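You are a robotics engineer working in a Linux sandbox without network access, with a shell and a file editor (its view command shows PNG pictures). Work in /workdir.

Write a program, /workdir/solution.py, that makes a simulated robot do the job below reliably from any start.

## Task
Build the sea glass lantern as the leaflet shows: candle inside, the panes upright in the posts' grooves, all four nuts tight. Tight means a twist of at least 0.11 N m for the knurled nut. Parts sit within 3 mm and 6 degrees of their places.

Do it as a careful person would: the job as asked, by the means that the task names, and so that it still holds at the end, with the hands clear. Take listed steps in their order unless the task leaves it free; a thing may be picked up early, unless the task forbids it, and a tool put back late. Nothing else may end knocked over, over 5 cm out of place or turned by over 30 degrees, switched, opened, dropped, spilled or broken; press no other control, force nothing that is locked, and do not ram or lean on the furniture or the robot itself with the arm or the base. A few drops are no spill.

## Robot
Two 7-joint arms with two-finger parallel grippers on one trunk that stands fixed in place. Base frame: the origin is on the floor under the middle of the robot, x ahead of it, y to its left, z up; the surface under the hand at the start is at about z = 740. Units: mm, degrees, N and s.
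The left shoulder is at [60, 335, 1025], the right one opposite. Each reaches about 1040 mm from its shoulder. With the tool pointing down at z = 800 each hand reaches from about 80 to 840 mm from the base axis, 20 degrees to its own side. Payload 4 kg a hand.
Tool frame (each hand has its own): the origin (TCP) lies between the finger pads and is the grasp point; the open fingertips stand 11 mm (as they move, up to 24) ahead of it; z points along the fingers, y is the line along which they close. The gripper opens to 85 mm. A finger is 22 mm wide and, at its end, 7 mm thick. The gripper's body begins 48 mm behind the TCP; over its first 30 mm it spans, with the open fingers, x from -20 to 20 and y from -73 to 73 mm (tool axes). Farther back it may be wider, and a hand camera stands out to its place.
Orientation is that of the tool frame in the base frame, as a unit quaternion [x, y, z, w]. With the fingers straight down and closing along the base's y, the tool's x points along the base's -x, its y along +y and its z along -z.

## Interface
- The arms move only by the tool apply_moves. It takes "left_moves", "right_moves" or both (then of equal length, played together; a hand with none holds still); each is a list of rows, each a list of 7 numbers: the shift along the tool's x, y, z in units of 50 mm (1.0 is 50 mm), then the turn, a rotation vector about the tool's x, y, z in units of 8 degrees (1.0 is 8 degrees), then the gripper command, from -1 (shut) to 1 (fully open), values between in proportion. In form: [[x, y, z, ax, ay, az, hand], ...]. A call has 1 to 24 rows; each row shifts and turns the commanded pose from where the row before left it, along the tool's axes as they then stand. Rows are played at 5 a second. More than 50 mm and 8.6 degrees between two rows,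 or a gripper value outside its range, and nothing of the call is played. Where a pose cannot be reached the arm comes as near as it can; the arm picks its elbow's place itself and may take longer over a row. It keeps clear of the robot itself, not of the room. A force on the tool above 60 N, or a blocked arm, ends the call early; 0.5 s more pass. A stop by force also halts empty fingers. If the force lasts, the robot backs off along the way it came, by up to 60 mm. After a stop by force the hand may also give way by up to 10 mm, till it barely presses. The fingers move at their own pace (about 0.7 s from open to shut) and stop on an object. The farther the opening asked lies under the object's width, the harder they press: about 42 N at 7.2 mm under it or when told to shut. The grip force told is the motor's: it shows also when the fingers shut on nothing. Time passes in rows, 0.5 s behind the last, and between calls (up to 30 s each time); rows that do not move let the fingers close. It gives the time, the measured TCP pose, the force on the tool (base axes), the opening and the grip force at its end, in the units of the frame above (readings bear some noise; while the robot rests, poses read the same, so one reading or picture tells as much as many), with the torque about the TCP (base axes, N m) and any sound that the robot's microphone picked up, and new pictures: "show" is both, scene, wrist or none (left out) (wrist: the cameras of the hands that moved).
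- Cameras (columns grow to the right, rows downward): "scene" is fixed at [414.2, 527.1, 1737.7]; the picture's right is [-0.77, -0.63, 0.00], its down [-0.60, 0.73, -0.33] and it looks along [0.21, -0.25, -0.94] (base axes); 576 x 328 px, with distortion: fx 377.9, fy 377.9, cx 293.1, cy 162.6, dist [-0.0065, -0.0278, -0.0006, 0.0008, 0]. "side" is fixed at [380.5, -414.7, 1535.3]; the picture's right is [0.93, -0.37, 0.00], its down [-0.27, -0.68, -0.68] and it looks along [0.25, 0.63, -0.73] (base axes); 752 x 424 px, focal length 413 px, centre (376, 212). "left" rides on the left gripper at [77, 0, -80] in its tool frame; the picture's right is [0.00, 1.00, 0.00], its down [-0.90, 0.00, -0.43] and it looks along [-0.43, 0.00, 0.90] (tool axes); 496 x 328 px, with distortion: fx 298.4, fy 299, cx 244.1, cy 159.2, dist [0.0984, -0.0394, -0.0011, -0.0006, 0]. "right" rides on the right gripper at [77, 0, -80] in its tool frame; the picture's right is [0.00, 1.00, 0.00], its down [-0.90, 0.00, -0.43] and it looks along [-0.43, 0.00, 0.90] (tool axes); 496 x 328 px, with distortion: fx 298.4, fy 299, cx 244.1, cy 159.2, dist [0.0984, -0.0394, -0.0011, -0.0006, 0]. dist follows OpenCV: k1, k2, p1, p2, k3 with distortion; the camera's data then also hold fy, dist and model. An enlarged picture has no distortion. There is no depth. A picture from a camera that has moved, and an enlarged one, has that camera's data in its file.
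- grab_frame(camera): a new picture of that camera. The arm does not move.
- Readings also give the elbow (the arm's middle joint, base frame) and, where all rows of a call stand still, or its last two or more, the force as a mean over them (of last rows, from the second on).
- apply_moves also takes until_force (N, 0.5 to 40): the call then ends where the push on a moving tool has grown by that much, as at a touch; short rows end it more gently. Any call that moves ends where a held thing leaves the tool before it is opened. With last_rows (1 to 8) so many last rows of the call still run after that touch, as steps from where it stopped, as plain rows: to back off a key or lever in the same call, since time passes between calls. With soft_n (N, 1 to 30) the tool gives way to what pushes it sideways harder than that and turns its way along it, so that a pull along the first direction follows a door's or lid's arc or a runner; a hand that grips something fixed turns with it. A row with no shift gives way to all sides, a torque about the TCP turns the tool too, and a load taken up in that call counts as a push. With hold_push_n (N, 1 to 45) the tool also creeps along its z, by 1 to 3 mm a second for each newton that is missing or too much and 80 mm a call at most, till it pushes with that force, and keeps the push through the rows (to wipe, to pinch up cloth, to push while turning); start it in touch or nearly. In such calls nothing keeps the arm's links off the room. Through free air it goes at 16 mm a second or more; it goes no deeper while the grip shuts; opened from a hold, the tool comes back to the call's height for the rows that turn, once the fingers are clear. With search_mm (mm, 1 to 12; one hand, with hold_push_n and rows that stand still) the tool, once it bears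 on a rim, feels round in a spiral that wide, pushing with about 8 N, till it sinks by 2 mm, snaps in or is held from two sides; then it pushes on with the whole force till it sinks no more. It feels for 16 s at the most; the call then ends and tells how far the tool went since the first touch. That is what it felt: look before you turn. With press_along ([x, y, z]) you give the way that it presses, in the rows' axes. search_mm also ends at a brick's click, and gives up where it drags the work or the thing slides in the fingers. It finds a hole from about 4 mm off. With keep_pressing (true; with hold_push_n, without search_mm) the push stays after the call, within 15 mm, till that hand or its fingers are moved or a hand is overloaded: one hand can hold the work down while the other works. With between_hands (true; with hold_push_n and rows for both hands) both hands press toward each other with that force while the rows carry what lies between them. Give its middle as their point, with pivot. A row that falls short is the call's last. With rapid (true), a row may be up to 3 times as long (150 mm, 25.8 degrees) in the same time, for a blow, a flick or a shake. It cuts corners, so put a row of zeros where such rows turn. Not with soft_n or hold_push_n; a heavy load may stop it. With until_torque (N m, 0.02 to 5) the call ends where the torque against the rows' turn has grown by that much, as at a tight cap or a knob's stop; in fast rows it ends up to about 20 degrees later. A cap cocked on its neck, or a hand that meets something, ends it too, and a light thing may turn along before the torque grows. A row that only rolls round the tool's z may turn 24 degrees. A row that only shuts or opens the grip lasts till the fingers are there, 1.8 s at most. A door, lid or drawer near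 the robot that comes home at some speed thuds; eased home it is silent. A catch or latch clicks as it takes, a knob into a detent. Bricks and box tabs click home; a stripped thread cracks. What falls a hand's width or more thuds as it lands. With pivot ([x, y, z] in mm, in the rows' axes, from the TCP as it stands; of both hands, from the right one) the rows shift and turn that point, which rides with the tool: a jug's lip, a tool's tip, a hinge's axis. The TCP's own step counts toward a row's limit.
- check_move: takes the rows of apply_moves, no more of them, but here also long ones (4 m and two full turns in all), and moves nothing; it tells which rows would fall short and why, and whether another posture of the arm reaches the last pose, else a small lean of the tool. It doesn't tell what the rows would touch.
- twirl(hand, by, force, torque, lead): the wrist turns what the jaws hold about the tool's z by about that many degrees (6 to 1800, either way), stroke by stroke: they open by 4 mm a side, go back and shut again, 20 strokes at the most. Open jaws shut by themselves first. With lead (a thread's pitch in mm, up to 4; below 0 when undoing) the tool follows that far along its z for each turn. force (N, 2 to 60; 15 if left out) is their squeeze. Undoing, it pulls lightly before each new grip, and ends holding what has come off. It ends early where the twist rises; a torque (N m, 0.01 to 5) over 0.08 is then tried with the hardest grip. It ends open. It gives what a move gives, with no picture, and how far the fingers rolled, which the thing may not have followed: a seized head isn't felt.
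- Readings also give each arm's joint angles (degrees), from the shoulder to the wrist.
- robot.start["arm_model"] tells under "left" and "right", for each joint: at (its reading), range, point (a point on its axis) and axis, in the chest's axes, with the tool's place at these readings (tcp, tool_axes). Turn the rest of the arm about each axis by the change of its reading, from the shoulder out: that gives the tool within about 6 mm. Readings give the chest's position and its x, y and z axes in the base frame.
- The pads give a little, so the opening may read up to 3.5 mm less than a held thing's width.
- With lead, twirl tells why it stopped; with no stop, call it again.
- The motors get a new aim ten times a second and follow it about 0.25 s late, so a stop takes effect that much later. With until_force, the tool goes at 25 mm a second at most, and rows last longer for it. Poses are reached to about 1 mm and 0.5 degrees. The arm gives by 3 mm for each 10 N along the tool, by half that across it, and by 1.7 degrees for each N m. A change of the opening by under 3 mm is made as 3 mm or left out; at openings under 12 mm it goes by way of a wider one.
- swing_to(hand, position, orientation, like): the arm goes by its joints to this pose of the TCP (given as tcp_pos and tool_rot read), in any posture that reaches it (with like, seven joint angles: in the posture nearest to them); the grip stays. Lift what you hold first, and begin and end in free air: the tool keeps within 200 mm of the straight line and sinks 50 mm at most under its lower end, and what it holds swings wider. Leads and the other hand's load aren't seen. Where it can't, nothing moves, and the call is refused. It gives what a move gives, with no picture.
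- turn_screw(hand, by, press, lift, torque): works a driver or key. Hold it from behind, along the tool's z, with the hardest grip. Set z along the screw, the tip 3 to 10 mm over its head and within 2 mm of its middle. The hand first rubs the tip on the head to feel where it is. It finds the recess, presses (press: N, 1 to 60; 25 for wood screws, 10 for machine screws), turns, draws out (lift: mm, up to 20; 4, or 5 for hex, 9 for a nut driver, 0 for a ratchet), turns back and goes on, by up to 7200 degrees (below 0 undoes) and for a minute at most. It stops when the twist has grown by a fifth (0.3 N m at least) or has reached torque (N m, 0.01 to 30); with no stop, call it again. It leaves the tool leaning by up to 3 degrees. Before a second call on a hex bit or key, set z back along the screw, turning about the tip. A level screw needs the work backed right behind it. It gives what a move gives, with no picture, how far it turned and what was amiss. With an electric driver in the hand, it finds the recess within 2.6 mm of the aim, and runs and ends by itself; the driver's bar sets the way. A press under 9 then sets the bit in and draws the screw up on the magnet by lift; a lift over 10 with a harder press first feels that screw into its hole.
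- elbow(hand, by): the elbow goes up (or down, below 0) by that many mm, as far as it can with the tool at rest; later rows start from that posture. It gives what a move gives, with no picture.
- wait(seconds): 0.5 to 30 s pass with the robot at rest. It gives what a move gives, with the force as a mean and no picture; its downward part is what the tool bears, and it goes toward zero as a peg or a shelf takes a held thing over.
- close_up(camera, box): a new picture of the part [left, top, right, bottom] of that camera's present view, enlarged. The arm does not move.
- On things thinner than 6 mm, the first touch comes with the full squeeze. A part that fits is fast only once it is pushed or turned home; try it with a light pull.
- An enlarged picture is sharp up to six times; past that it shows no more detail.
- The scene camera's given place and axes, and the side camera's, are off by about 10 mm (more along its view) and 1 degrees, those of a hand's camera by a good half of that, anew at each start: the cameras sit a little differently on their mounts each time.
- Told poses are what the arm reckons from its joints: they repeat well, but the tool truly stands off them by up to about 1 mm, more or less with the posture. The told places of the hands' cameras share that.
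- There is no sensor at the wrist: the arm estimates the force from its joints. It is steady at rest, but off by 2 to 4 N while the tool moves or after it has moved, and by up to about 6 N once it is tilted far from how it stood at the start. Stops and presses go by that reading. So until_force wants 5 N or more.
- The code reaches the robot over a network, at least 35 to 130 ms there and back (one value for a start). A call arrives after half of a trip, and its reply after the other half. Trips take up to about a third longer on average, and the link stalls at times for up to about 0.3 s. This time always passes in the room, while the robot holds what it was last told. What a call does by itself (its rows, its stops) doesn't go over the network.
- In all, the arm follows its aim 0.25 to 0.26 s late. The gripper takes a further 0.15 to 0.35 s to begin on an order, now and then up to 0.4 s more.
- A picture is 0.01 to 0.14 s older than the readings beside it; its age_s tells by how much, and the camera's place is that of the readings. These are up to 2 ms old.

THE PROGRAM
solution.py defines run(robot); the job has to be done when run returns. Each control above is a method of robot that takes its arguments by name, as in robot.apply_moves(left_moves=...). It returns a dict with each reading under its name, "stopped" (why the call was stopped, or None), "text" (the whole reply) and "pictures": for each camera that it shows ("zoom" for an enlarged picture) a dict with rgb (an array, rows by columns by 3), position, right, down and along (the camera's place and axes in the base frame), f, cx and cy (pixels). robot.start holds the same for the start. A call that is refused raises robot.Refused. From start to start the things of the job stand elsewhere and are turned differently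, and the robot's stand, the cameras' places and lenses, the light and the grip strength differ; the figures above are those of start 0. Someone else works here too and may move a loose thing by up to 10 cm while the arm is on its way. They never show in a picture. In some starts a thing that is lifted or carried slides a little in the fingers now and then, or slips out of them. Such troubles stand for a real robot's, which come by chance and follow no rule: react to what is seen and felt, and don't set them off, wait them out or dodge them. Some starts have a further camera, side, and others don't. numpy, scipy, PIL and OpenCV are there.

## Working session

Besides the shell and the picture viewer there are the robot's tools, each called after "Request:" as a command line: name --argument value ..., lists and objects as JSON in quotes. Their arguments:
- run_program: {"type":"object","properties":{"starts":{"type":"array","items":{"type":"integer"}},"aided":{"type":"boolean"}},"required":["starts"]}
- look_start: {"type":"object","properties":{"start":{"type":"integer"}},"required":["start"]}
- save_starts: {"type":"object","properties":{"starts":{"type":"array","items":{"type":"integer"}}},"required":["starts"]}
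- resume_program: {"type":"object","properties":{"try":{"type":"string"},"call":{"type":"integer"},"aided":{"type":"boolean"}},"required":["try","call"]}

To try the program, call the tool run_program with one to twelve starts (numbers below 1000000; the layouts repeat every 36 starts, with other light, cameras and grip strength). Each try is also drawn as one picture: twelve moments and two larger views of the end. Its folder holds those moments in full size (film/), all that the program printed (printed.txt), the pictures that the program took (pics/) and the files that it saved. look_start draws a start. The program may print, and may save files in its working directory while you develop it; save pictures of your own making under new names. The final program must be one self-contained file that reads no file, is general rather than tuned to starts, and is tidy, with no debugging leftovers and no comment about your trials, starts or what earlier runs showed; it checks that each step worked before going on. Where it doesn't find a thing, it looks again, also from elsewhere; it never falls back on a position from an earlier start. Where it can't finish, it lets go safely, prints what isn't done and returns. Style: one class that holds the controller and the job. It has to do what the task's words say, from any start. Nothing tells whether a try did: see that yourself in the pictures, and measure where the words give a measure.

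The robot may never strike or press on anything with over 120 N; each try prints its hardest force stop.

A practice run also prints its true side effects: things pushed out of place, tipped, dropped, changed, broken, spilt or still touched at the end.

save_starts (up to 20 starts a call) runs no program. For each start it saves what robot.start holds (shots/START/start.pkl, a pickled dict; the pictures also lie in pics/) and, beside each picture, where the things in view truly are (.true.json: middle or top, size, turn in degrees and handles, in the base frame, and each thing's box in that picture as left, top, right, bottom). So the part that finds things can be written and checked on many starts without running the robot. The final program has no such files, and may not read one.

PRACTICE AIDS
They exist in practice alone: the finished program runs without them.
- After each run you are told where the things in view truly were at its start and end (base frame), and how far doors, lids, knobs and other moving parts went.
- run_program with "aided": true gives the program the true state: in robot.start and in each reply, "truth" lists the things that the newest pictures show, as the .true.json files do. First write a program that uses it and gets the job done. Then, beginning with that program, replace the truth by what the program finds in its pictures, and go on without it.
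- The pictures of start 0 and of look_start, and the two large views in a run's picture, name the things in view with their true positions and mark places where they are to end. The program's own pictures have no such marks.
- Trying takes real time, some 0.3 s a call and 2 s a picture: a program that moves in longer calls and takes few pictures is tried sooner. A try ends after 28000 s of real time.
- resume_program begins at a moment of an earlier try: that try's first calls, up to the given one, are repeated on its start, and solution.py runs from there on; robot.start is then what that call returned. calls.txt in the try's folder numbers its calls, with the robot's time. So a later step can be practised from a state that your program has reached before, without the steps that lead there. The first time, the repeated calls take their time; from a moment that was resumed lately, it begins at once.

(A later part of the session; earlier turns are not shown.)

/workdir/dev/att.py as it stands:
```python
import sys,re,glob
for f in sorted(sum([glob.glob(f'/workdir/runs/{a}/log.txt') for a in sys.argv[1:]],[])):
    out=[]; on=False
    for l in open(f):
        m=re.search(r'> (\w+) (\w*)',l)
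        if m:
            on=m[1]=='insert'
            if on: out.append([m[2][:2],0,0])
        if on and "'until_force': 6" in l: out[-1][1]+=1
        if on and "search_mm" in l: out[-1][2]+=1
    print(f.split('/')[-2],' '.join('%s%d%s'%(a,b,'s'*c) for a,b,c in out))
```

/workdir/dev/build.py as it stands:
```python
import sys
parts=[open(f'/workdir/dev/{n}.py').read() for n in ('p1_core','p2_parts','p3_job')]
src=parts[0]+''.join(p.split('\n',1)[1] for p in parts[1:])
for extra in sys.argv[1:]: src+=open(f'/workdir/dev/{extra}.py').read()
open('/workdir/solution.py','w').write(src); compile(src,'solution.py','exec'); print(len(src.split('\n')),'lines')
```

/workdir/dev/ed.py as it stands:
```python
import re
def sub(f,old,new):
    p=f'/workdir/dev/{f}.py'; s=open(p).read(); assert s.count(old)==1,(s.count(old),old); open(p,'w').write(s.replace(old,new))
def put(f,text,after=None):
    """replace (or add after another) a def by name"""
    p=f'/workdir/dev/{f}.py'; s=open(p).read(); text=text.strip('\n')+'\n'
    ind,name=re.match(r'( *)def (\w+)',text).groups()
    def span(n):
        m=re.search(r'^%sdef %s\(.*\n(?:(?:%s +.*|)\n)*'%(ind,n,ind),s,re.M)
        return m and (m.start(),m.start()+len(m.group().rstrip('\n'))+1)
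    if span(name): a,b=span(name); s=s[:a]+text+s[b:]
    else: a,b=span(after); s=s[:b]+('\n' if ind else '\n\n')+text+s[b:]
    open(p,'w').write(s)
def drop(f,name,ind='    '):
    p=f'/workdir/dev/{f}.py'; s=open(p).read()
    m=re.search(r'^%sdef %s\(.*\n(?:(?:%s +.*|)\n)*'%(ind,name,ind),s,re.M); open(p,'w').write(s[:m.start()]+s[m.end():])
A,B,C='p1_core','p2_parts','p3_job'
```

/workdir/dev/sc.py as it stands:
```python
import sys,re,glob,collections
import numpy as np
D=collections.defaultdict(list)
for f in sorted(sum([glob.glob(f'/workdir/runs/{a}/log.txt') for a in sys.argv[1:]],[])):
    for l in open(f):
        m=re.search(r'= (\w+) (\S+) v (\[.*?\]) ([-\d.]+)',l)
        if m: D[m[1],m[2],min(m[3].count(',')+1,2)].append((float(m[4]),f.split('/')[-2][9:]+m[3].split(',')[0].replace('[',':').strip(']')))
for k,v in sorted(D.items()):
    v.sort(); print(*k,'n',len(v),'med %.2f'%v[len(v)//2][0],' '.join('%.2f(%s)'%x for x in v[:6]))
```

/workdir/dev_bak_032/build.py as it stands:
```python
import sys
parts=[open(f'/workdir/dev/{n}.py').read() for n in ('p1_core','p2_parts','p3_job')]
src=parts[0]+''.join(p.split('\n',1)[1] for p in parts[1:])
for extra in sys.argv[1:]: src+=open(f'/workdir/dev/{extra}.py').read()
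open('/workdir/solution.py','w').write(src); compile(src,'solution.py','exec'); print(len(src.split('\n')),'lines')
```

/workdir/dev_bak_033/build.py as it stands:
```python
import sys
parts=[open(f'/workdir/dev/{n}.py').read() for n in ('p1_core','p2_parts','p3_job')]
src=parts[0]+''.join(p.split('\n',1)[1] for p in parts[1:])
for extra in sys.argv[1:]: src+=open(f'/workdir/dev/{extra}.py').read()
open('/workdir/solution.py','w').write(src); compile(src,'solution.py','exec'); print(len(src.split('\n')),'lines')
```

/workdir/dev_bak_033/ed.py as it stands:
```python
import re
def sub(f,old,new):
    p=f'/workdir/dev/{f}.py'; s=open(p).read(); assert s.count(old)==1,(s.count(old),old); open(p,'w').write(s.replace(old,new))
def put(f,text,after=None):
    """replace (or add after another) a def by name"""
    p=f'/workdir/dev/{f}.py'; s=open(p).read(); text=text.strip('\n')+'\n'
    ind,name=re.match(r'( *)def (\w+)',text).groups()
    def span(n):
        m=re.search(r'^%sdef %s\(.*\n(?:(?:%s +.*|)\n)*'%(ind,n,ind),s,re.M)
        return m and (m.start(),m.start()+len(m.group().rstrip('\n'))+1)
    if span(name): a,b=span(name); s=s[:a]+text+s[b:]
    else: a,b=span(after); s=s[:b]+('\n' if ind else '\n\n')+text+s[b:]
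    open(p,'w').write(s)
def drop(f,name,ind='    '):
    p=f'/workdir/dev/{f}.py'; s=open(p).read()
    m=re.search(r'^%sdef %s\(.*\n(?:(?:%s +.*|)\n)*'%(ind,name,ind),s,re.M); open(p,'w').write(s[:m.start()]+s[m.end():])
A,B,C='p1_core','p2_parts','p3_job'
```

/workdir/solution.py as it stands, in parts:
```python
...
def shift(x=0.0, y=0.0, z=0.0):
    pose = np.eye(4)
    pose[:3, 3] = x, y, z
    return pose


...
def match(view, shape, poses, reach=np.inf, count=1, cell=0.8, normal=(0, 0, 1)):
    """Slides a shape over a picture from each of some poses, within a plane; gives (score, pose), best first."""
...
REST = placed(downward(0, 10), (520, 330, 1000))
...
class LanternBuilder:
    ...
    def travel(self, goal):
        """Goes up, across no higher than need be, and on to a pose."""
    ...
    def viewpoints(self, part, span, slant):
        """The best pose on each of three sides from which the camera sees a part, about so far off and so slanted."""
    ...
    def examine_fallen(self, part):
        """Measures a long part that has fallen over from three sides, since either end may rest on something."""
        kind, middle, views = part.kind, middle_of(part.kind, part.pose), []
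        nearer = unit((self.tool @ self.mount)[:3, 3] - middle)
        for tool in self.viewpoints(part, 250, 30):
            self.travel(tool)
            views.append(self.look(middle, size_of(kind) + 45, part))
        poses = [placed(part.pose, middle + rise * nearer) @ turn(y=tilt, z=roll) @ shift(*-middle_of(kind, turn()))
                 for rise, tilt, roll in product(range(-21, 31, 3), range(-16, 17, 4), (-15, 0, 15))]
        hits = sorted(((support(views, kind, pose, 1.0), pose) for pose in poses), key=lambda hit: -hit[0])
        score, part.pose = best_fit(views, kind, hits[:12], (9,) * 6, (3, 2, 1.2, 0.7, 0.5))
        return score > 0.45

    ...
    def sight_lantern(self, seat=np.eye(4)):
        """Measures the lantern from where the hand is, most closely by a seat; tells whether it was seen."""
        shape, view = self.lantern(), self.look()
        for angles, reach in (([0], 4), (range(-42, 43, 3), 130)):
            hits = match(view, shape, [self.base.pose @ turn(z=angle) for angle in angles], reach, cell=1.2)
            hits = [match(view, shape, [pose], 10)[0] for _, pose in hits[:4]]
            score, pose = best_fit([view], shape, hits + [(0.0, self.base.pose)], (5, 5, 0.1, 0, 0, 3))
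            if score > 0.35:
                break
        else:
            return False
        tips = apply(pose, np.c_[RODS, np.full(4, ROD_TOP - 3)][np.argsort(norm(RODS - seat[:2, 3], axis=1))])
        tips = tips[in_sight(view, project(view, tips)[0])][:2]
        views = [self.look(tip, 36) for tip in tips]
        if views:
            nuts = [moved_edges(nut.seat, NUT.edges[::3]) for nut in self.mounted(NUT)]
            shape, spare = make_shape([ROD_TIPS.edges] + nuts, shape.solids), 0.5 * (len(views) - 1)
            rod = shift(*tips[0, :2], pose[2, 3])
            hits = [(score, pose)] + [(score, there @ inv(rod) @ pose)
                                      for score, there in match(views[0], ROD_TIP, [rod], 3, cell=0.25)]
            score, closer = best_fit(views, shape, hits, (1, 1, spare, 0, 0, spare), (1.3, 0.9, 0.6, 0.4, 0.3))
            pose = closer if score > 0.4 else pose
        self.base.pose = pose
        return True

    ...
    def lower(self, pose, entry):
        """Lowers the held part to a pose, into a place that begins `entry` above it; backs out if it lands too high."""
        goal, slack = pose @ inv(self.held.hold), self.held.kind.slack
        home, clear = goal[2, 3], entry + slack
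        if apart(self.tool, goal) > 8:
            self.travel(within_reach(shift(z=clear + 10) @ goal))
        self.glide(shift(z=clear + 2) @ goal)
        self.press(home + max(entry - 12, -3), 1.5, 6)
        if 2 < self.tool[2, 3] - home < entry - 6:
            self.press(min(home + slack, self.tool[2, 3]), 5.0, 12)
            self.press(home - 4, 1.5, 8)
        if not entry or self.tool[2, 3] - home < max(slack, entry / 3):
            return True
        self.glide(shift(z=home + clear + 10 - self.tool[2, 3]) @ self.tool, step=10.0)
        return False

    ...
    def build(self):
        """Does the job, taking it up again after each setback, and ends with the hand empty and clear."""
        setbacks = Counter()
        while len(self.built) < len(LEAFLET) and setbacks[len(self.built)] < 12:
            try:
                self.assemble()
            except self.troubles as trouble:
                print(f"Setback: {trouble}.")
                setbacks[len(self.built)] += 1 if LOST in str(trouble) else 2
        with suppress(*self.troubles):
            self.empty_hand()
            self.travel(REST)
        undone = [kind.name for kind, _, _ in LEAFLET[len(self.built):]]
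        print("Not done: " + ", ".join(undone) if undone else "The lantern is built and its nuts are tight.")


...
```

Request:
run_program --starts '[224,233,234,235,236,237,238,239,240,241,242,243]'

```text
start 224: the program ran to its end; ended at 1605 s after 783 calls; force stops 0; side effects: none; picture: runs/035_start224/film.png
truly, at the start (base frame, mm): lantern base middle [589.0, 263.0, 822.0], turned 6.0 degrees; flameless candle middle [689.0, 106.0, 781.0], turned -2.0 degrees; grooved post middle [541.0, 409.0, 802.0], turned -90.0 degrees; grooved post middle [611.0, 409.0, 802.0], turned -90.0 degrees; grooved post middle [681.0, 409.0, 802.0], turned -90.0 degrees; grooved post middle [751.0, 409.0, 802.0], turned -90.0 degrees; blue glass pane middle [681.0, 544.0, 799.0], turned -90.0 degrees; green glass pane middle [611.0, 544.0, 799.0], turned -90.0 degrees; green glass pane middle [751.0, 544.0, 799.0], turned -90.0 degrees; blue glass pane middle [541.0, 544.0, 799.0], turned -90.0 degrees; lantern roof middle [716.0, -11.0, 793.0], turned -90.0 degrees; knurled nut middle [390.0, -58.0, 746.0], turned -63.0 degrees; knurled nut middle [489.0, 22.0, 758.0], turned 22.0 degrees; knurled nut middle [389.0, 94.0, 746.0], turned -179.0 degrees; knurled nut middle [590.0, -77.0, 758.0], turned -49.0 degrees; lantern work board middle [646.0, 244.0, 757.0], turned -90.0 degrees
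truly, at the end (base frame, mm): lantern base middle [589.0, 262.0, 822.0], turned 4.0 degrees; flameless candle middle [589.0, 263.0, 805.0], turned 1.0 degrees; grooved post middle [644.0, 215.0, 822.0], turned -87.0 degrees; grooved post middle [540.0, 207.0, 822.0], turned -84.0 degrees; grooved post middle [533.0, 312.0, 822.0], turned -86.0 degrees; grooved post middle [637.0, 319.0, 822.0], turned -83.0 degrees; blue glass pane middle [593.0, 212.0, 823.0], turned -176.0 degrees; green glass pane middle [537.0, 259.0, 823.0], turned 94.0 degrees; green glass pane middle [641.0, 266.0, 823.0], turned 93.0 degrees; blue glass pane middle [585.0, 315.0, 823.0], turned -176.0 degrees; lantern roof middle [589.0, 263.0, 901.0], turned 4.0 degrees; knurled nut middle [540.0, 208.0, 886.0], turned -126.0 degrees; knurled nut middle [533.0, 312.0, 886.0], turned -15.0 degrees; knurled nut middle [644.0, 215.0, 886.0], turned 120.0 degrees; knurled nut middle [637.0, 319.0, 886.0], turned -31.0 degrees; lantern work board middle [646.0, 244.0, 757.0], turned -90.0 degrees
The lantern is built and its nuts are tight.
clock 1604.8 real 2800 pics 167

start 233: the program ran to its end; ended at 1239 s after 621 calls; force stops 0; side effects: none; picture: runs/035_start233/film.png
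truly, at the start (base frame, mm): lantern base middle [692.0, 250.0, 822.0], turned -84.0 degrees; flameless candle middle [672.0, 113.0, 781.0], turned -43.0 degrees; grooved post middle [541.0, 409.0, 802.0], turned -90.0 degrees; grooved post middle [611.0, 409.0, 802.0], turned -90.0 degrees; grooved post middle [681.0, 409.0, 802.0], turned -90.0 degrees; grooved post middle [751.0, 409.0, 802.0], turned -90.0 degrees; blue glass pane middle [681.0, 544.0, 799.0], turned -90.0 degrees; green glass pane middle [611.0, 544.0, 799.0], turned -90.0 degrees; green glass pane middle [751.0, 544.0, 799.0], turned -90.0 degrees; blue glass pane middle [541.0, 544.0, 799.0], turned -90.0 degrees; lantern roof middle [716.0, -11.0, 793.0], turned -90.0 degrees; knurled nut middle [559.0, 384.0, 758.0], turned -86.0 degrees; knurled nut middle [531.0, 19.0, 758.0], turned -160.0 degrees; knurled nut middle [522.0, -38.0, 758.0], turned -85.0 degrees; knurled nut middle [425.0, 81.0, 746.0], turned -127.0 degrees
truly, at the end (base frame, mm): lantern base middle [661.0, 257.0, 822.0], turned -84.0 degrees; flameless candle middle [662.0, 257.0, 805.0], turned -97.0 degrees; grooved post middle [614.0, 199.0, 822.0], turned -85.0 degrees; grooved post middle [604.0, 304.0, 822.0], turned -85.0 degrees; grooved post middle [708.0, 313.0, 822.0], turned -84.0 degrees; grooved post middle [718.0, 210.0, 822.0], turned -84.0 degrees; blue glass pane middle [609.0, 251.0, 823.0], turned 95.0 degrees; green glass pane middle [656.0, 309.0, 823.0], turned -175.0 degrees; green glass pane middle [665.0, 204.0, 823.0], turned -174.0 degrees; blue glass pane middle [713.0, 262.0, 823.0], turned 95.0 degrees; lantern roof middle [661.0, 257.0, 901.0], turned -85.0 degrees; knurled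 nut middle [615.0, 200.0, 886.0], turned 139.0 degrees; knurled nut middle [605.0, 304.0, 886.0], turned 122.0 degrees; knurled nut middle [708.0, 314.0, 886.0], turned -129.0 degrees; knurled nut middle [718.0, 210.0, 886.0], turned 157.0 degrees; lantern work board middle [646.0, 244.0, 757.0], turned -90.0 degrees
The lantern is built and its nuts are tight.
clock 1239.0 real 2101 pics 170

start 234: the program ran to its end; ended at 1490 s after 735 calls; force stops 0; side effects: none; picture: runs/035_start234/film.png
truly, at the start (base frame, mm): lantern base middle [652.0, 234.0, 822.0], turned 94.0 degrees; flameless candle middle [617.0, 69.0, 781.0], turned 135.0 degrees; grooved post middle [541.0, 359.0, 802.0], turned -90.0 degrees; grooved post middle [611.0, 359.0, 802.0], turned -90.0 degrees; grooved post middle [681.0, 359.0, 802.0], turned -90.0 degrees; grooved post middle [751.0, 359.0, 802.0], turned -90.0 degrees; blue glass pane middle [681.0, 494.0, 799.0], turned -90.0 degrees; green glass pane middle [611.0, 494.0, 799.0], turned -90.0 degrees; green glass pane middle [751.0, 494.0, 799.0], turned -90.0 degrees; blue glass pane middle [541.0, 494.0, 799.0], turned -90.0 degrees; lantern roof middle [716.0, -61.0, 793.0], turned -90.0 degrees; knurled nut middle [499.0, 300.0, 758.0], turned -54.0 degrees; knurled nut middle [485.0, -43.0, 758.0], turned 166.0 degrees; knurled nut middle [508.0, 235.0, 758.0], turned 171.0 degrees; knurled nut middle [562.0, -71.0, 758.0], turned 27.0 degrees
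truly, at the end (base frame, mm): lantern base middle [653.0, 235.0, 822.0], turned 92.0 degrees; flameless candle middle [653.0, 235.0, 805.0], turned 92.0 degrees; grooved post middle [702.0, 289.0, 822.0], turned -87.0 degrees; grooved post middle [707.0, 184.0, 822.0], turned -88.0 degrees; grooved post middle [601.0, 180.0, 822.0], turned -87.0 degrees; grooved post middle [597.0, 285.0, 822.0], turned -86.0 degrees; blue glass pane middle [599.0, 232.0, 823.0], turned 92.0 degrees; green glass pane middle [655.0, 182.0, 823.0], turned -178.0 degrees; green glass pane middle [649.0, 287.0, 823.0], turned -178.0 degrees; blue glass pane middle [705.0, 236.0, 823.0], turned 92.0 degrees; lantern roof middle [652.0, 235.0, 901.0], turned -88.0 degrees; knurled nut middle [706.0, 185.0, 886.0], turned 172.0 degrees; knurled nut middle [602.0, 181.0, 886.0], turned 124.0 degrees; knurled nut middle [702.0, 289.0, 886.0], turned -141.0 degrees; knurled nut middle [598.0, 285.0, 886.0], turned -51.0 degrees; lantern work board middle [646.0, 194.0, 757.0], turned -90.0 degrees
The lantern is built and its nuts are tight.
clock 1489.5 real 2611 pics 165

start 235: the program ran to its end; ended at 1156 s after 617 calls; force stops 0; side effects: none; picture: runs/035_start235/film.png
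truly, at the start (base frame, mm): lantern base middle [725.0, 336.0, 822.0], turned 74.0 degrees; flameless candle middle [653.0, 161.0, 781.0], turned -22.0 degrees; grooved post middle [591.0, 459.0, 802.0], turned -90.0 degrees; grooved post middle [661.0, 459.0, 802.0], turned -90.0 degrees; grooved post middle [731.0, 459.0, 802.0], turned -90.0 degrees; grooved post middle [801.0, 459.0, 802.0], turned -90.0 degrees; blue glass pane middle [731.0, 594.0, 799.0], turned -90.0 degrees; green glass pane middle [661.0, 594.0, 799.0], turned -90.0 degrees; green glass pane middle [801.0, 594.0, 799.0], turned -90.0 degrees; blue glass pane middle [591.0, 594.0, 799.0], turned -90.0 degrees; lantern roof middle [766.0, 39.0, 793.0], turned -90.0 degrees; knurled nut middle [566.0, 303.0, 758.0], turned -139.0 degrees; knurled nut middle [475.0, 268.0, 746.0], turned 67.0 degrees; knurled nut middle [477.0, -98.0, 746.0], turned -112.0 degrees; knurled nut middle [550.0, 118.0, 758.0], turned 12.0 degrees
truly, at the end (base frame, mm): lantern base middle [669.0, 336.0, 822.0], turned 74.0 degrees; flameless candle middle [669.0, 337.0, 805.0], turned 50.0 degrees; grooved post middle [732.0, 371.0, 822.0], turned -106.0 degrees; grooved post middle [703.0, 272.0, 822.0], turned 163.0 degrees; grooved post middle [604.0, 301.0, 822.0], turned -106.0 degrees; grooved post middle [632.0, 401.0, 822.0], turned -106.0 degrees; blue glass pane middle [618.0, 351.0, 823.0], turned -106.0 degrees; green glass pane middle [654.0, 287.0, 823.0], turned 163.0 degrees; green glass pane middle [682.0, 386.0, 823.0], turned 163.0 degrees; blue glass pane middle [718.0, 322.0, 823.0], turned -107.0 degrees; lantern roof middle [669.0, 336.0, 901.0], turned 73.0 degrees; knurled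 nut middle [703.0, 272.0, 886.0], turned 103.0 degrees; knurled nut middle [733.0, 371.0, 886.0], turned 89.0 degrees; knurled nut middle [633.0, 401.0, 886.0], turned -90.0 degrees; knurled nut middle [604.0, 301.0, 886.0], turned 40.0 degrees; lantern work board middle [696.0, 294.0, 757.0], turned -90.0 degrees
The lantern is built and its nuts are tight.
clock 1156.2 real 1773 pics 173

start 236: the program ran to its end; ended at 1182 s after 615 calls; force stops 0; side effects: none; picture: runs/035_start236/film.png
truly, at the start (base frame, mm): lantern base middle [656.0, 262.0, 822.0], turned -147.0 degrees; flameless candle middle [598.0, 428.0, 781.0], turned 172.0 degrees; grooved post middle [541.0, 459.0, 802.0], turned -90.0 degrees; grooved post middle [611.0, 459.0, 802.0], turned -90.0 degrees; grooved post middle [681.0, 459.0, 802.0], turned -90.0 degrees; grooved post middle [751.0, 459.0, 802.0], turned -90.0 degrees; blue glass pane middle [681.0, 594.0, 799.0], turned -90.0 degrees; green glass pane middle [611.0, 594.0, 799.0], turned -90.0 degrees; green glass pane middle [751.0, 594.0, 799.0], turned -90.0 degrees; blue glass pane middle [541.0, 594.0, 799.0], turned -90.0 degrees; lantern roof middle [716.0, 39.0, 793.0], turned -90.0 degrees; knurled nut middle [498.0, 280.0, 758.0], turned 173.0 degrees; knurled nut middle [502.0, 227.0, 758.0], turned -61.0 degrees; knurled nut middle [483.0, 128.0, 758.0], turned 163.0 degrees; knurled nut middle [520.0, 46.0, 758.0], turned -78.0 degrees; lantern work board middle [646.0, 294.0, 757.0], turned -90.0 degrees
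truly, at the end (base frame, mm): lantern base middle [656.0, 262.0, 822.0], turned -146.0 degrees; flameless candle middle [657.0, 261.0, 805.0], turned 25.0 degrees; grooved post middle [584.0, 275.0, 822.0], turned -147.0 degrees; grooved post middle [671.0, 333.0, 822.0], turned -56.0 degrees; grooved post middle [730.0, 247.0, 822.0], turned -56.0 degrees; grooved post middle [643.0, 189.0, 822.0], turned -147.0 degrees; blue glass pane middle [627.0, 303.0, 823.0], turned -146.0 degrees; green glass pane middle [700.0, 290.0, 823.0], turned 124.0 degrees; green glass pane middle [613.0, 232.0, 823.0], turned 124.0 degrees; blue glass pane middle [687.0, 218.0, 823.0], turned -146.0 degrees; lantern roof middle [657.0, 261.0, 901.0], turned 33.0 degrees; knurled nut middle [729.0, 247.0, 886.0], turned 77.0 degrees; knurled nut middle [585.0, 275.0, 886.0], turned -140.0 degrees; knurled nut middle [671.0, 333.0, 886.0], turned 88.0 degrees; knurled nut middle [643.0, 189.0, 886.0], turned -149.0 degrees; lantern work board middle [646.0, 294.0, 757.0], turned -90.0 degrees
The lantern is built and its nuts are tight.
clock 1182.0 real 2024 pics 161

start 237: the program ran to its end; ended at 1196 s after 609 calls; force stops 0; side effects: none; picture: runs/035_start237/film.png
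truly, at the start (base frame, mm): lantern base middle [645.0, 244.0, 822.0], turned -90.0 degrees; flameless candle middle [749.0, 287.0, 781.0], turned -160.0 degrees; grooved post middle [541.0, 409.0, 802.0], turned -90.0 degrees; grooved post middle [611.0, 409.0, 802.0], turned -90.0 degrees; grooved post middle [681.0, 409.0, 802.0], turned -90.0 degrees; grooved post middle [751.0, 409.0, 802.0], turned -90.0 degrees; blue glass pane middle [681.0, 544.0, 799.0], turned -90.0 degrees; green glass pane middle [611.0, 544.0, 799.0], turned -90.0 degrees; green glass pane middle [751.0, 544.0, 799.0], turned -90.0 degrees; blue glass pane middle [541.0, 544.0, 799.0], turned -90.0 degrees; lantern roof middle [716.0, -11.0, 793.0], turned -90.0 degrees; knurled nut middle [502.0, 302.0, 758.0], turned -140.0 degrees; knurled nut middle [481.0, 195.0, 758.0], turned -63.0 degrees; knurled nut middle [432.0, -24.0, 746.0], turned 27.0 degrees; knurled nut middle [353.0, -35.0, 746.0], turned -3.0 degrees
truly, at the end (base frame, mm): lantern base middle [644.0, 245.0, 822.0], turned -90.0 degrees; flameless candle middle [646.0, 245.0, 805.0], turned 156.0 degrees; grooved post middle [593.0, 193.0, 822.0], turned -91.0 degrees; grooved post middle [594.0, 297.0, 822.0], turned -90.0 degrees; grooved post middle [697.0, 296.0, 822.0], turned -90.0 degrees; grooved post middle [697.0, 192.0, 822.0], turned -91.0 degrees; blue glass pane middle [593.0, 246.0, 823.0], turned 90.0 degrees; green glass pane middle [646.0, 296.0, 823.0], turned 180.0 degrees; green glass pane middle [645.0, 193.0, 823.0], turned 180.0 degrees; blue glass pane middle [698.0, 244.0, 823.0], turned 90.0 degrees; lantern roof middle [645.0, 245.0, 901.0], turned -90.0 degrees; knurled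 nut middle [697.0, 193.0, 886.0], turned 91.0 degrees; knurled nut middle [593.0, 193.0, 886.0], turned -85.0 degrees; knurled nut middle [697.0, 297.0, 886.0], turned -23.0 degrees; knurled nut middle [593.0, 297.0, 886.0], turned -47.0 degrees; lantern work board middle [646.0, 244.0, 757.0], turned -90.0 degrees
Setback: the fingers missed the nut.
The lantern is built and its nuts are tight.
clock 1196.1 real 1910 pics 176

start 238: the program ran to its end; ended at 1190 s after 607 calls; force stops 0; side effects: none; picture: runs/035_start238/film.png
truly, at the start (base frame, mm): lantern base middle [592.0, 249.0, 822.0], turned -170.0 degrees; flameless candle middle [645.0, 118.0, 781.0], turned 102.0 degrees; grooved post middle [541.0, 409.0, 802.0], turned -90.0 degrees; grooved post middle [611.0, 409.0, 802.0], turned -90.0 degrees; grooved post middle [681.0, 409.0, 802.0], turned -90.0 degrees; grooved post middle [751.0, 409.0, 802.0], turned -90.0 degrees; blue glass pane middle [681.0, 544.0, 799.0], turned -90.0 degrees; green glass pane middle [611.0, 544.0, 799.0], turned -90.0 degrees; green glass pane middle [751.0, 544.0, 799.0], turned -90.0 degrees; blue glass pane middle [541.0, 544.0, 799.0], turned -90.0 degrees; lantern roof middle [716.0, -11.0, 793.0], turned -90.0 degrees; knurled nut middle [447.0, 220.0, 746.0], turned -10.0 degrees; knurled nut middle [591.0, -155.0, 746.0], turned 15.0 degrees; knurled nut middle [496.0, -147.0, 746.0], turned 6.0 degrees; knurled nut middle [400.0, 77.0, 746.0], turned 38.0 degrees; lantern work board middle [646.0, 244.0, 757.0], turned -90.0 degrees
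truly, at the end (base frame, mm): lantern base middle [591.0, 249.0, 822.0], turned -171.0 degrees; flameless candle middle [591.0, 248.0, 805.0], turned 51.0 degrees; grooved post middle [531.0, 292.0, 822.0], turned -80.0 degrees; grooved post middle [634.0, 309.0, 822.0], turned -80.0 degrees; grooved post middle [651.0, 206.0, 822.0], turned -81.0 degrees; grooved post middle [548.0, 188.0, 822.0], turned -82.0 degrees; blue glass pane middle [583.0, 300.0, 823.0], turned -170.0 degrees; green glass pane middle [643.0, 257.0, 823.0], turned 99.0 degrees; green glass pane middle [540.0, 240.0, 823.0], turned 99.0 degrees; blue glass pane middle [600.0, 197.0, 823.0], turned -171.0 degrees; lantern roof middle [591.0, 248.0, 901.0], turned 9.0 degrees; knurled nut middle [531.0, 291.0, 886.0], turned -59.0 degrees; knurled nut middle [651.0, 205.0, 886.0], turned -94.0 degrees; knurled nut middle [548.0, 188.0, 886.0], turned 1.0 degrees; knurled nut middle [634.0, 308.0, 886.0], turned -38.0 degrees; lantern work board middle [646.0, 244.0, 757.0], turned -90.0 degrees
The lantern is built and its nuts are tight.
clock 1189.8 real 1835 pics 166

start 239: the program ran to its end; ended at 1087 s after 575 calls; force stops 0; side effects: none; picture: runs/035_start239/film.png
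truly, at the start (base frame, mm): lantern base middle [645.0, 194.0, 822.0], turned -90.0 degrees; flameless candle middle [646.0, 84.0, 781.0], turned -50.0 degrees; grooved post middle [541.0, 359.0, 802.0], turned -90.0 degrees; grooved post middle [611.0, 359.0, 802.0], turned -90.0 degrees; grooved post middle [681.0, 359.0, 802.0], turned -90.0 degrees; grooved post middle [751.0, 359.0, 802.0], turned -90.0 degrees; blue glass pane middle [681.0, 494.0, 799.0], turned -90.0 degrees; green glass pane middle [611.0, 494.0, 799.0], turned -90.0 degrees; green glass pane middle [751.0, 494.0, 799.0], turned -90.0 degrees; blue glass pane middle [541.0, 494.0, 799.0], turned -90.0 degrees; lantern roof middle [716.0, -61.0, 793.0], turned -90.0 degrees; knurled nut middle [505.0, 199.0, 758.0], turned -13.0 degrees; knurled nut middle [479.0, 103.0, 758.0], turned -63.0 degrees; knurled nut middle [529.0, 90.0, 758.0], turned -41.0 degrees; knurled nut middle [399.0, 57.0, 746.0], turned 161.0 degrees; lantern work board middle [646.0, 194.0, 757.0], turned -90.0 degrees
truly, at the end (base frame, mm): lantern base middle [644.0, 195.0, 822.0], turned -90.0 degrees; flameless candle middle [646.0, 194.0, 805.0], turned -51.0 degrees; grooved post middle [593.0, 143.0, 822.0], turned -90.0 degrees; grooved post middle [593.0, 248.0, 822.0], turned -90.0 degrees; grooved post middle [698.0, 247.0, 822.0], turned -91.0 degrees; grooved post middle [697.0, 142.0, 822.0], turned -90.0 degrees; blue glass pane middle [594.0, 196.0, 823.0], turned 90.0 degrees; green glass pane middle [647.0, 248.0, 823.0], turned 180.0 degrees; green glass pane middle [645.0, 143.0, 823.0], turned 179.0 degrees; blue glass pane middle [697.0, 193.0, 823.0], turned 90.0 degrees; lantern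 roof middle [646.0, 196.0, 901.0], turned -90.0 degrees; knurled nut middle [593.0, 143.0, 886.0], turned -15.0 degrees; knurled nut middle [593.0, 247.0, 886.0], turned -147.0 degrees; knurled nut middle [697.0, 247.0, 886.0], turned -120.0 degrees; knurled nut middle [697.0, 143.0, 886.0], turned 93.0 degrees; lantern work board middle [646.0, 194.0, 757.0], turned -90.0 degrees
The lantern is built and its nuts are tight.
clock 1087.4 real 1815 pics 166

start 240: the program ran to its end; ended at 1189 s after 626 calls; force stops 0; side effects: none; picture: runs/035_start240/film.png
truly, at the start (base frame, mm): lantern base middle [608.0, 237.0, 822.0], turned 101.0 degrees; flameless candle middle [592.0, 17.0, 781.0], turned -69.0 degrees; grooved post middle [541.0, 409.0, 802.0], turned -90.0 degrees; grooved post middle [611.0, 409.0, 802.0], turned -90.0 degrees; grooved post middle [681.0, 409.0, 802.0], turned -90.0 degrees; grooved post middle [751.0, 409.0, 802.0], turned -90.0 degrees; blue glass pane middle [681.0, 544.0, 799.0], turned -90.0 degrees; green glass pane middle [611.0, 544.0, 799.0], turned -90.0 degrees; green glass pane middle [751.0, 544.0, 799.0], turned -90.0 degrees; blue glass pane middle [541.0, 544.0, 799.0], turned -90.0 degrees; lantern roof middle [716.0, -11.0, 793.0], turned -90.0 degrees; knurled nut middle [441.0, 60.0, 746.0], turned -150.0 degrees; knurled nut middle [479.0, 326.0, 758.0], turned -161.0 degrees; knurled nut middle [447.0, 260.0, 746.0], turned 123.0 degrees; knurled nut middle [532.0, 16.0, 758.0], turned -168.0 degrees
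truly, at the end (base frame, mm): lantern base middle [607.0, 237.0, 822.0], turned 101.0 degrees; flameless candle middle [607.0, 237.0, 805.0], turned -43.0 degrees; grooved post middle [647.0, 298.0, 822.0], turned -78.0 degrees; grooved post middle [668.0, 195.0, 822.0], turned -79.0 degrees; grooved post middle [565.0, 175.0, 822.0], turned -79.0 degrees; grooved post middle [544.0, 278.0, 822.0], turned -77.0 degrees; blue glass pane middle [658.0, 245.0, 823.0], turned 101.0 degrees; green glass pane middle [617.0, 185.0, 823.0], turned -169.0 degrees; green glass pane middle [595.0, 288.0, 823.0], turned -169.0 degrees; blue glass pane middle [555.0, 228.0, 823.0], turned 101.0 degrees; lantern roof middle [607.0, 237.0, 901.0], turned -79.0 degrees; knurled nut middle [565.0, 176.0, 886.0], turned 166.0 degrees; knurled nut middle [667.0, 196.0, 886.0], turned 104.0 degrees; knurled nut middle [647.0, 298.0, 886.0], turned 168.0 degrees; knurled nut middle [545.0, 278.0, 886.0], turned 132.0 degrees; lantern work board middle [646.0, 244.0, 757.0], turned -90.0 degrees
Setback: the candle isn't where it was.
The lantern is built and its nuts are tight.
clock 1188.5 real 1872 pics 186

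start 241: the program ran to its end; ended at 1150 s after 597 calls; force stops 0; side effects: none; picture: runs/035_start241/film.png
truly, at the start (base frame, mm): lantern base middle [671.0, 216.0, 822.0], turned 105.0 degrees; flameless candle middle [635.0, 85.0, 781.0], turned 4.0 degrees; grooved post middle [541.0, 359.0, 802.0], turned -90.0 degrees; grooved post middle [611.0, 359.0, 802.0], turned -90.0 degrees; grooved post middle [681.0, 359.0, 802.0], turned -90.0 degrees; grooved post middle [751.0, 359.0, 802.0], turned -90.0 degrees; blue glass pane middle [681.0, 494.0, 799.0], turned -90.0 degrees; green glass pane middle [611.0, 494.0, 799.0], turned -90.0 degrees; green glass pane middle [751.0, 494.0, 799.0], turned -90.0 degrees; blue glass pane middle [541.0, 494.0, 799.0], turned -90.0 degrees; lantern roof middle [716.0, -61.0, 793.0], turned -90.0 degrees; knurled nut middle [405.0, -82.0, 746.0], turned -88.0 degrees; knurled nut middle [412.0, 173.0, 746.0], turned -8.0 degrees; knurled nut middle [579.0, -115.0, 758.0], turned -98.0 degrees; knurled nut middle [541.0, 1.0, 758.0], turned -149.0 degrees
truly, at the end (base frame, mm): lantern base middle [672.0, 216.0, 822.0], turned 104.0 degrees; flameless candle middle [672.0, 216.0, 805.0], turned 34.0 degrees; grooved post middle [708.0, 279.0, 822.0], turned -76.0 degrees; grooved post middle [735.0, 178.0, 822.0], turned -73.0 degrees; grooved post middle [633.0, 152.0, 822.0], turned -75.0 degrees; grooved post middle [607.0, 253.0, 822.0], turned -74.0 degrees; blue glass pane middle [620.0, 202.0, 823.0], turned 104.0 degrees; green glass pane middle [685.0, 165.0, 823.0], turned -166.0 degrees; green glass pane middle [658.0, 267.0, 823.0], turned -166.0 degrees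; blue glass pane middle [720.0, 230.0, 823.0], turned 104.0 degrees; lantern roof middle [671.0, 216.0, 901.0], turned -76.0 degrees; knurled nut middle [709.0, 279.0, 886.0], turned -17.0 degrees; knurled nut middle [734.0, 178.0, 886.0], turned -68.0 degrees; knurled nut middle [608.0, 253.0, 886.0], turned -152.0 degrees; knurled nut middle [633.0, 153.0, 886.0], turned -168.0 degrees; lantern work board middle [646.0, 194.0, 757.0], turned -90.0 degrees
The lantern is built and its nuts are tight.
clock 1149.8 real 1839 pics 164

start 242: the program ran to its end; ended at 1174 s after 591 calls; force stops 0; side effects: none; picture: runs/035_start242/film.png
truly, at the start (base frame, mm): lantern base middle [653.0, 170.0, 822.0], turned 102.0 degrees; flameless candle middle [641.0, 24.0, 781.0], turned 109.0 degrees; grooved post middle [591.0, 359.0, 802.0], turned -90.0 degrees; grooved post middle [661.0, 359.0, 802.0], turned -90.0 degrees; grooved post middle [731.0, 359.0, 802.0], turned -90.0 degrees; grooved post middle [801.0, 359.0, 802.0], turned -90.0 degrees; blue glass pane middle [731.0, 494.0, 799.0], turned -90.0 degrees; green glass pane middle [661.0, 494.0, 799.0], turned -90.0 degrees; green glass pane middle [801.0, 494.0, 799.0], turned -90.0 degrees; blue glass pane middle [591.0, 494.0, 799.0], turned -90.0 degrees; lantern roof middle [766.0, -61.0, 793.0], turned -90.0 degrees; knurled nut middle [446.0, 167.0, 746.0], turned -172.0 degrees; knurled nut middle [541.0, 325.0, 758.0], turned 98.0 degrees; knurled nut middle [537.0, -185.0, 749.0], turned 9.0 degrees; knurled nut middle [565.0, -79.0, 758.0], turned 39.0 degrees; lantern work board middle [696.0, 194.0, 757.0], turned -90.0 degrees
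truly, at the end (base frame, mm): lantern base middle [653.0, 169.0, 822.0], turned 102.0 degrees; flameless candle middle [653.0, 169.0, 805.0], turned 134.0 degrees; grooved post middle [692.0, 230.0, 822.0], turned -78.0 degrees; grooved post middle [714.0, 129.0, 822.0], turned -80.0 degrees; grooved post middle [611.0, 107.0, 822.0], turned -77.0 degrees; grooved post middle [590.0, 209.0, 822.0], turned -77.0 degrees; blue glass pane middle [602.0, 158.0, 823.0], turned 101.0 degrees; green glass pane middle [662.0, 118.0, 823.0], turned -168.0 degrees; green glass pane middle [641.0, 219.0, 823.0], turned -168.0 degrees; blue glass pane middle [703.0, 179.0, 823.0], turned 102.0 degrees; lantern roof middle [653.0, 170.0, 901.0], turned -78.0 degrees; knurled nut middle [714.0, 129.0, 886.0], turned 119.0 degrees; knurled nut middle [692.0, 231.0, 886.0], turned -22.0 degrees; knurled nut middle [612.0, 107.0, 886.0], turned 19.0 degrees; knurled nut middle [590.0, 209.0, 886.0], turned -32.0 degrees; lantern work board middle [696.0, 194.0, 757.0], turned -90.0 degrees
Setback: the nut isn't where it was.
The lantern is built and its nuts are tight.
clock 1173.9 real 1943 pics 171

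start 243: the program ran to its end; ended at 1660 s after 801 calls; force stops 0; side effects: none; picture: runs/035_start243/film.png
truly, at the start (base frame, mm): lantern base middle [680.0, 252.0, 822.0], turned -78.0 degrees; flameless candle middle [609.0, 121.0, 781.0], turned -153.0 degrees; grooved post middle [541.0, 409.0, 802.0], turned -90.0 degrees; grooved post middle [611.0, 409.0, 802.0], turned -90.0 degrees; grooved post middle [681.0, 409.0, 802.0], turned -90.0 degrees; grooved post middle [751.0, 409.0, 802.0], turned -90.0 degrees; blue glass pane middle [681.0, 544.0, 799.0], turned -90.0 degrees; green glass pane middle [611.0, 544.0, 799.0], turned -90.0 degrees; green glass pane middle [751.0, 544.0, 799.0], turned -90.0 degrees; blue glass pane middle [541.0, 544.0, 799.0], turned -90.0 degrees; lantern roof middle [716.0, -11.0, 793.0], turned -90.0 degrees; knurled nut middle [540.0, -10.0, 758.0], turned 91.0 degrees; knurled nut middle [538.0, 255.0, 758.0], turned 97.0 degrees; knurled nut middle [537.0, 298.0, 758.0], turned -116.0 degrees; knurled nut middle [514.0, -97.0, 758.0], turned 100.0 degrees
truly, at the end (base frame, mm): lantern base middle [663.0, 269.0, 822.0], turned -80.0 degrees; flameless candle middle [664.0, 268.0, 805.0], turned 155.0 degrees; grooved post middle [622.0, 209.0, 822.0], turned -81.0 degrees; grooved post middle [603.0, 311.0, 822.0], turned -80.0 degrees; grooved post middle [706.0, 329.0, 822.0], turned -79.0 degrees; grooved post middle [724.0, 226.0, 822.0], turned -82.0 degrees; blue glass pane middle [612.0, 260.0, 823.0], turned 101.0 degrees; green glass pane middle [654.0, 319.0, 823.0], turned -170.0 degrees; green glass pane middle [673.0, 218.0, 823.0], turned -170.0 degrees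; blue glass pane middle [715.0, 277.0, 823.0], turned 100.0 degrees; lantern roof middle [664.0, 270.0, 901.0], turned -80.0 degrees; knurled nut middle [603.0, 311.0, 886.0], turned 31.0 degrees; knurled nut middle [724.0, 226.0, 886.0], turned -41.0 degrees; knurled nut middle [621.0, 209.0, 886.0], turned -146.0 degrees; knurled nut middle [706.0, 329.0, 886.0], turned 71.0 degrees; lantern work board middle [646.0, 244.0, 757.0], turned -90.0 degrees
The lantern is built and its nuts are tight.
clock 1660.4 real 2867 pics 186
```

```bash
cd /workdir; cp -r dev dev_bak_035; grep -ihoE "(sound|heard|thud|click|crack)[^|]{0,70}" runs/*/log.txt runs/*/calls.txt | sed 's/[0-9.]\+/N/g' | sort | uniq -c | sort -rn | head; python3 dev/att.py '035_*' | grep -E "[a-z][02-9]( |$)" | cut -c1-120; python3 dev/sc.py '034_*' '035_*' | cut -c1-130; python3 dev/loss.py '03[45]*'; cat dev/x_drop.py dev/x_resume.py dev/mkres.py
```

```text
     19 heard: thud
      7 heard: thud 
035_start241 ca1 po1 po1 po1 po1 pa1 pa1 pa1 pa1 ro1 nu1 nu1 nu2 nu1
035_start243 ca1 po1 po1 po1 po1 pa1 pa1 pa1 pa1 ro1 nu2 nu1 nu2 nu4
calibrate ? 1 n 24 med 0.93 0.89(232:1) 0.89(238:1) 0.90(224:1) 0.90(224:1) 0.90(231:1) 0.91(226:1)
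calibrate ? 2 n 24 med 0.96 0.94(224:2) 0.94(242:2) 0.95(224:2) 0.95(226:2) 0.95(227:2) 0.95(231:2)
gauge candle 1 n 48 med 0.76 0.68(231:23) 0.68(238:24) 0.69(224:23) 0.69(231:21) 0.69(242:22) 0.70(232:23)
gauge nut 1 n 199 med 0.82 0.54(223:116) 0.64(226:114) 0.66(236:151) 0.67(237:168) 0.68(223:155) 0.69(224:138)
gauge post 1 n 193 med 0.75 0.65(223:43) 0.67(238:31) 0.67(238:49) 0.68(224:39) 0.68(224:39) 0.68(235:55)
gauge roof 1 n 46 med 0.69 0.62(227:103) 0.62(232:103) 0.62(238:104) 0.62(241:103) 0.63(231:103) 0.64(225:138)
sight base 1 n 8 med 0.83 0.81(233:19) 0.82(228:22) 0.83(223:19) 0.83(230:19) 0.83(235:22) 0.85(243:19)
sight candle 1 n 75 med 0.91 0.02(240:20) 0.73(229:20) 0.79(229:11) 0.79(236:20) 0.81(229:19) 0.82(242:21)
sight nut 1 n 230 med 0.88 0.02(221:116) 0.05(242:136) 0.60(238:154) 0.68(238:12) 0.70(238:151) 0.71(238:112)
sight pane 1 n 222 med 0.79 0.61(225:93) 0.66(224:64) 0.66(224:71) 0.66(224:71) 0.66(242:65) 0.67(224:64)
sight post 1 n 198 med 0.75 0.66(229:40) 0.66(238:39) 0.67(229:39) 0.67(229:44) 0.67(229:61) 0.68(224:56)
sight roof 1 n 46 med 0.79 0.73(230:104) 0.73(231:100) 0.74(242:101) 0.75(232:100) 0.75(233:111) 0.75(235:114)
sight_built ? 1 n 1 med 0.60 0.60(229:78)
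sight_lantern ? 1 n 417 med 0.64 0.44(238:117) 0.45(234:113) 0.46(242:127) 0.47(243:137) 0.48(233:150) 0.49(230:117)
sight_lantern ? 2 n 417 med 0.85 0.71(229:178) 0.72(229:90) 0.72(231:13) 0.73(237:25) 0.73(239:160) 0.74(222:175)
sight_nut nut 2 n 208 med 0.86 0.79(224:117) 0.79(237:124) 0.80(224:160) 0.80(227:143) 0.80(230:121) 0.80(230:170)
034_start222 nut h43->d16/t90
034_start224 pane h238->same
034_start229 post h240->same; nut h32->same
034_start232 nut h44->same

_tk = LanternBuilder.take
_left = dict(candle=1, post=1, nut=1)
def _take(self, part, plan):
    _tk(self, part, plan)
    k = part.kind
    if _left.get(k.name) and (k is not NUT or self.mounted(ROOF)):
        _left[k.name] -= 1
        if k is NUT:
            self.travel(self.base.pose @ shift(15, 45, 140) @ placed(inv(self.base.pose) @ plan.goal, (0, 0, 0)) @ inv(part.hold))
        else:
            spot = self.free_spots(part)[3]
            self.travel(spot @ shift(z=30) @ turn(z=heading(part.pose[:3, 0]) * 77 + self.base.pose[0, 3] * 9) @ turn(y=55 if k is CANDLE else 25) @ placed(part.pose, (0, 0, 0)) @ inv(part.hold)
                        if k is POST else spot @ shift(z=60) @ downward(20, 65))
        self.held = None; self.set_fingers(70); self.glide(shift(z=40) @ self.tool)
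        raise RuntimeError('test drop of ' + k.name)
LanternBuilder.take = _take
LEAFLET[:] = LEAFLET[:11]
_fl = LanternBuilder.find_loose
def _fl2(self, views, fallen):
    _fl(self, views, fallen); return len(self.loose + self.built) == 14
LanternBuilder.find_loose = _fl2

def _resume(self):
    st = _pk.load(open('/workdir/runs/017_start94/state242.pk', 'rb'))
    K = {k.name: k for k in (BASE, CANDLE, POST, PANE, ROOF, NUT)}
    for p in st['loose'] + st['built'] + [st['base']]: p.kind = K[p.kind.name]
    vars(self).update(st); _S.me = self
    self.assemble()
LanternBuilder.build = _resume
import sys
open('/workdir/dev/x_resume.py','w').write('''
def _resume(self):
    st = _pk.load(open('/workdir/runs/%s/state%s.pk', 'rb'))
    K = {k.name: k for k in (BASE, CANDLE, POST, PANE, ROOF, NUT)}
    for p in st['loose'] + st['built'] + [st['base']]: p.kind = K[p.kind.name]
    vars(self).update(st); _S.me = self
    _build(self)
_build = LanternBuilder.build
LanternBuilder.build = _resume
'''%(sys.argv[1],sys.argv[2]))
```

```bash
cd /workdir/dev; python3 - <<'EOF'
from ed import *
sub(C,"hits = [match(view, shape, [pose], 10)[0] for _, pose in hits[:4]]","hits = [hit for _, pose in hits[:4] for hit in match(view, shape, [pose], 10)]")
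sub(C,"for tool in self.viewpoints(part, 250, 30):","for tool in self.viewpoints(part, 250, 30) or [self.tool]:")
sub(C,"            self.travel(REST)\n","            self.travel(shift(0, 120, 40) @ REST)\n")
sub(C,"if not entry or self.tool[2, 3] - home < max(slack, entry / 3):","if not entry or self.tool[2, 3] - home < max(slack, entry / 3):")
EOF
cd ..; python3 dev/build.py; grep -nE "open\(|pickle|truth|_log|TODO|trial|start [0-9]" solution.py; grep -n "#" solution.py | grep -v -- "----"; awk 'length>120' solution.py | wc -l; grep -c "^class " solution.py; python3 - <<'EOF'
import re
s=open('/workdir/solution.py').read()
print('triple blanks',len(re.findall(r'\n\n\n\n',s)),'trailing ws',len(re.findall(r' +\n',s)), 'defs w/o 2 blanks', re.findall(r'[^\n]\n\n?(?:def|class) (\w+)',s))
EOF
tail -22 solution.py; cp solution.py tmp/solution_036.py
```

```text
1446 lines
580:# The camera's places (x, y, yaw) for looking the table over; the second round is for things that are still missing.
585:# The leaflet's steps: a kind of part, its seats on the base (whose label is on the -y side) and its colour.
0
1
triple blanks 0 trailing ws 0 defs w/o 2 blanks ['shift', 'edge', 'make_view', 'hand_points', 'glass_only', 'LanternBuilder']
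            if kind is ROOF:
                self.square_posts()
            self.mount_part(kind, seats, colour)

    def build(self):
        """Does the job, taking it up again after each setback, and ends with the hand empty and clear."""
        setbacks = Counter()
        while len(self.built) < len(LEAFLET) and setbacks[len(self.built)] < 12:
            try:
                self.assemble()
            except self.troubles as trouble:
                print(f"Setback: {trouble}.")
                setbacks[len(self.built)] += 1 if LOST in str(trouble) else 2
        with suppress(*self.troubles):
            self.empty_hand()
            self.travel(shift(0, 120, 40) @ REST)
        undone = [kind.name for kind, _, _ in LEAFLET[len(self.built):]]
        print("Not done: " + ", ".join(undone) if undone else "The lantern is built and its nuts are tight.")


def run(robot):
    LanternBuilder(robot).build()
```

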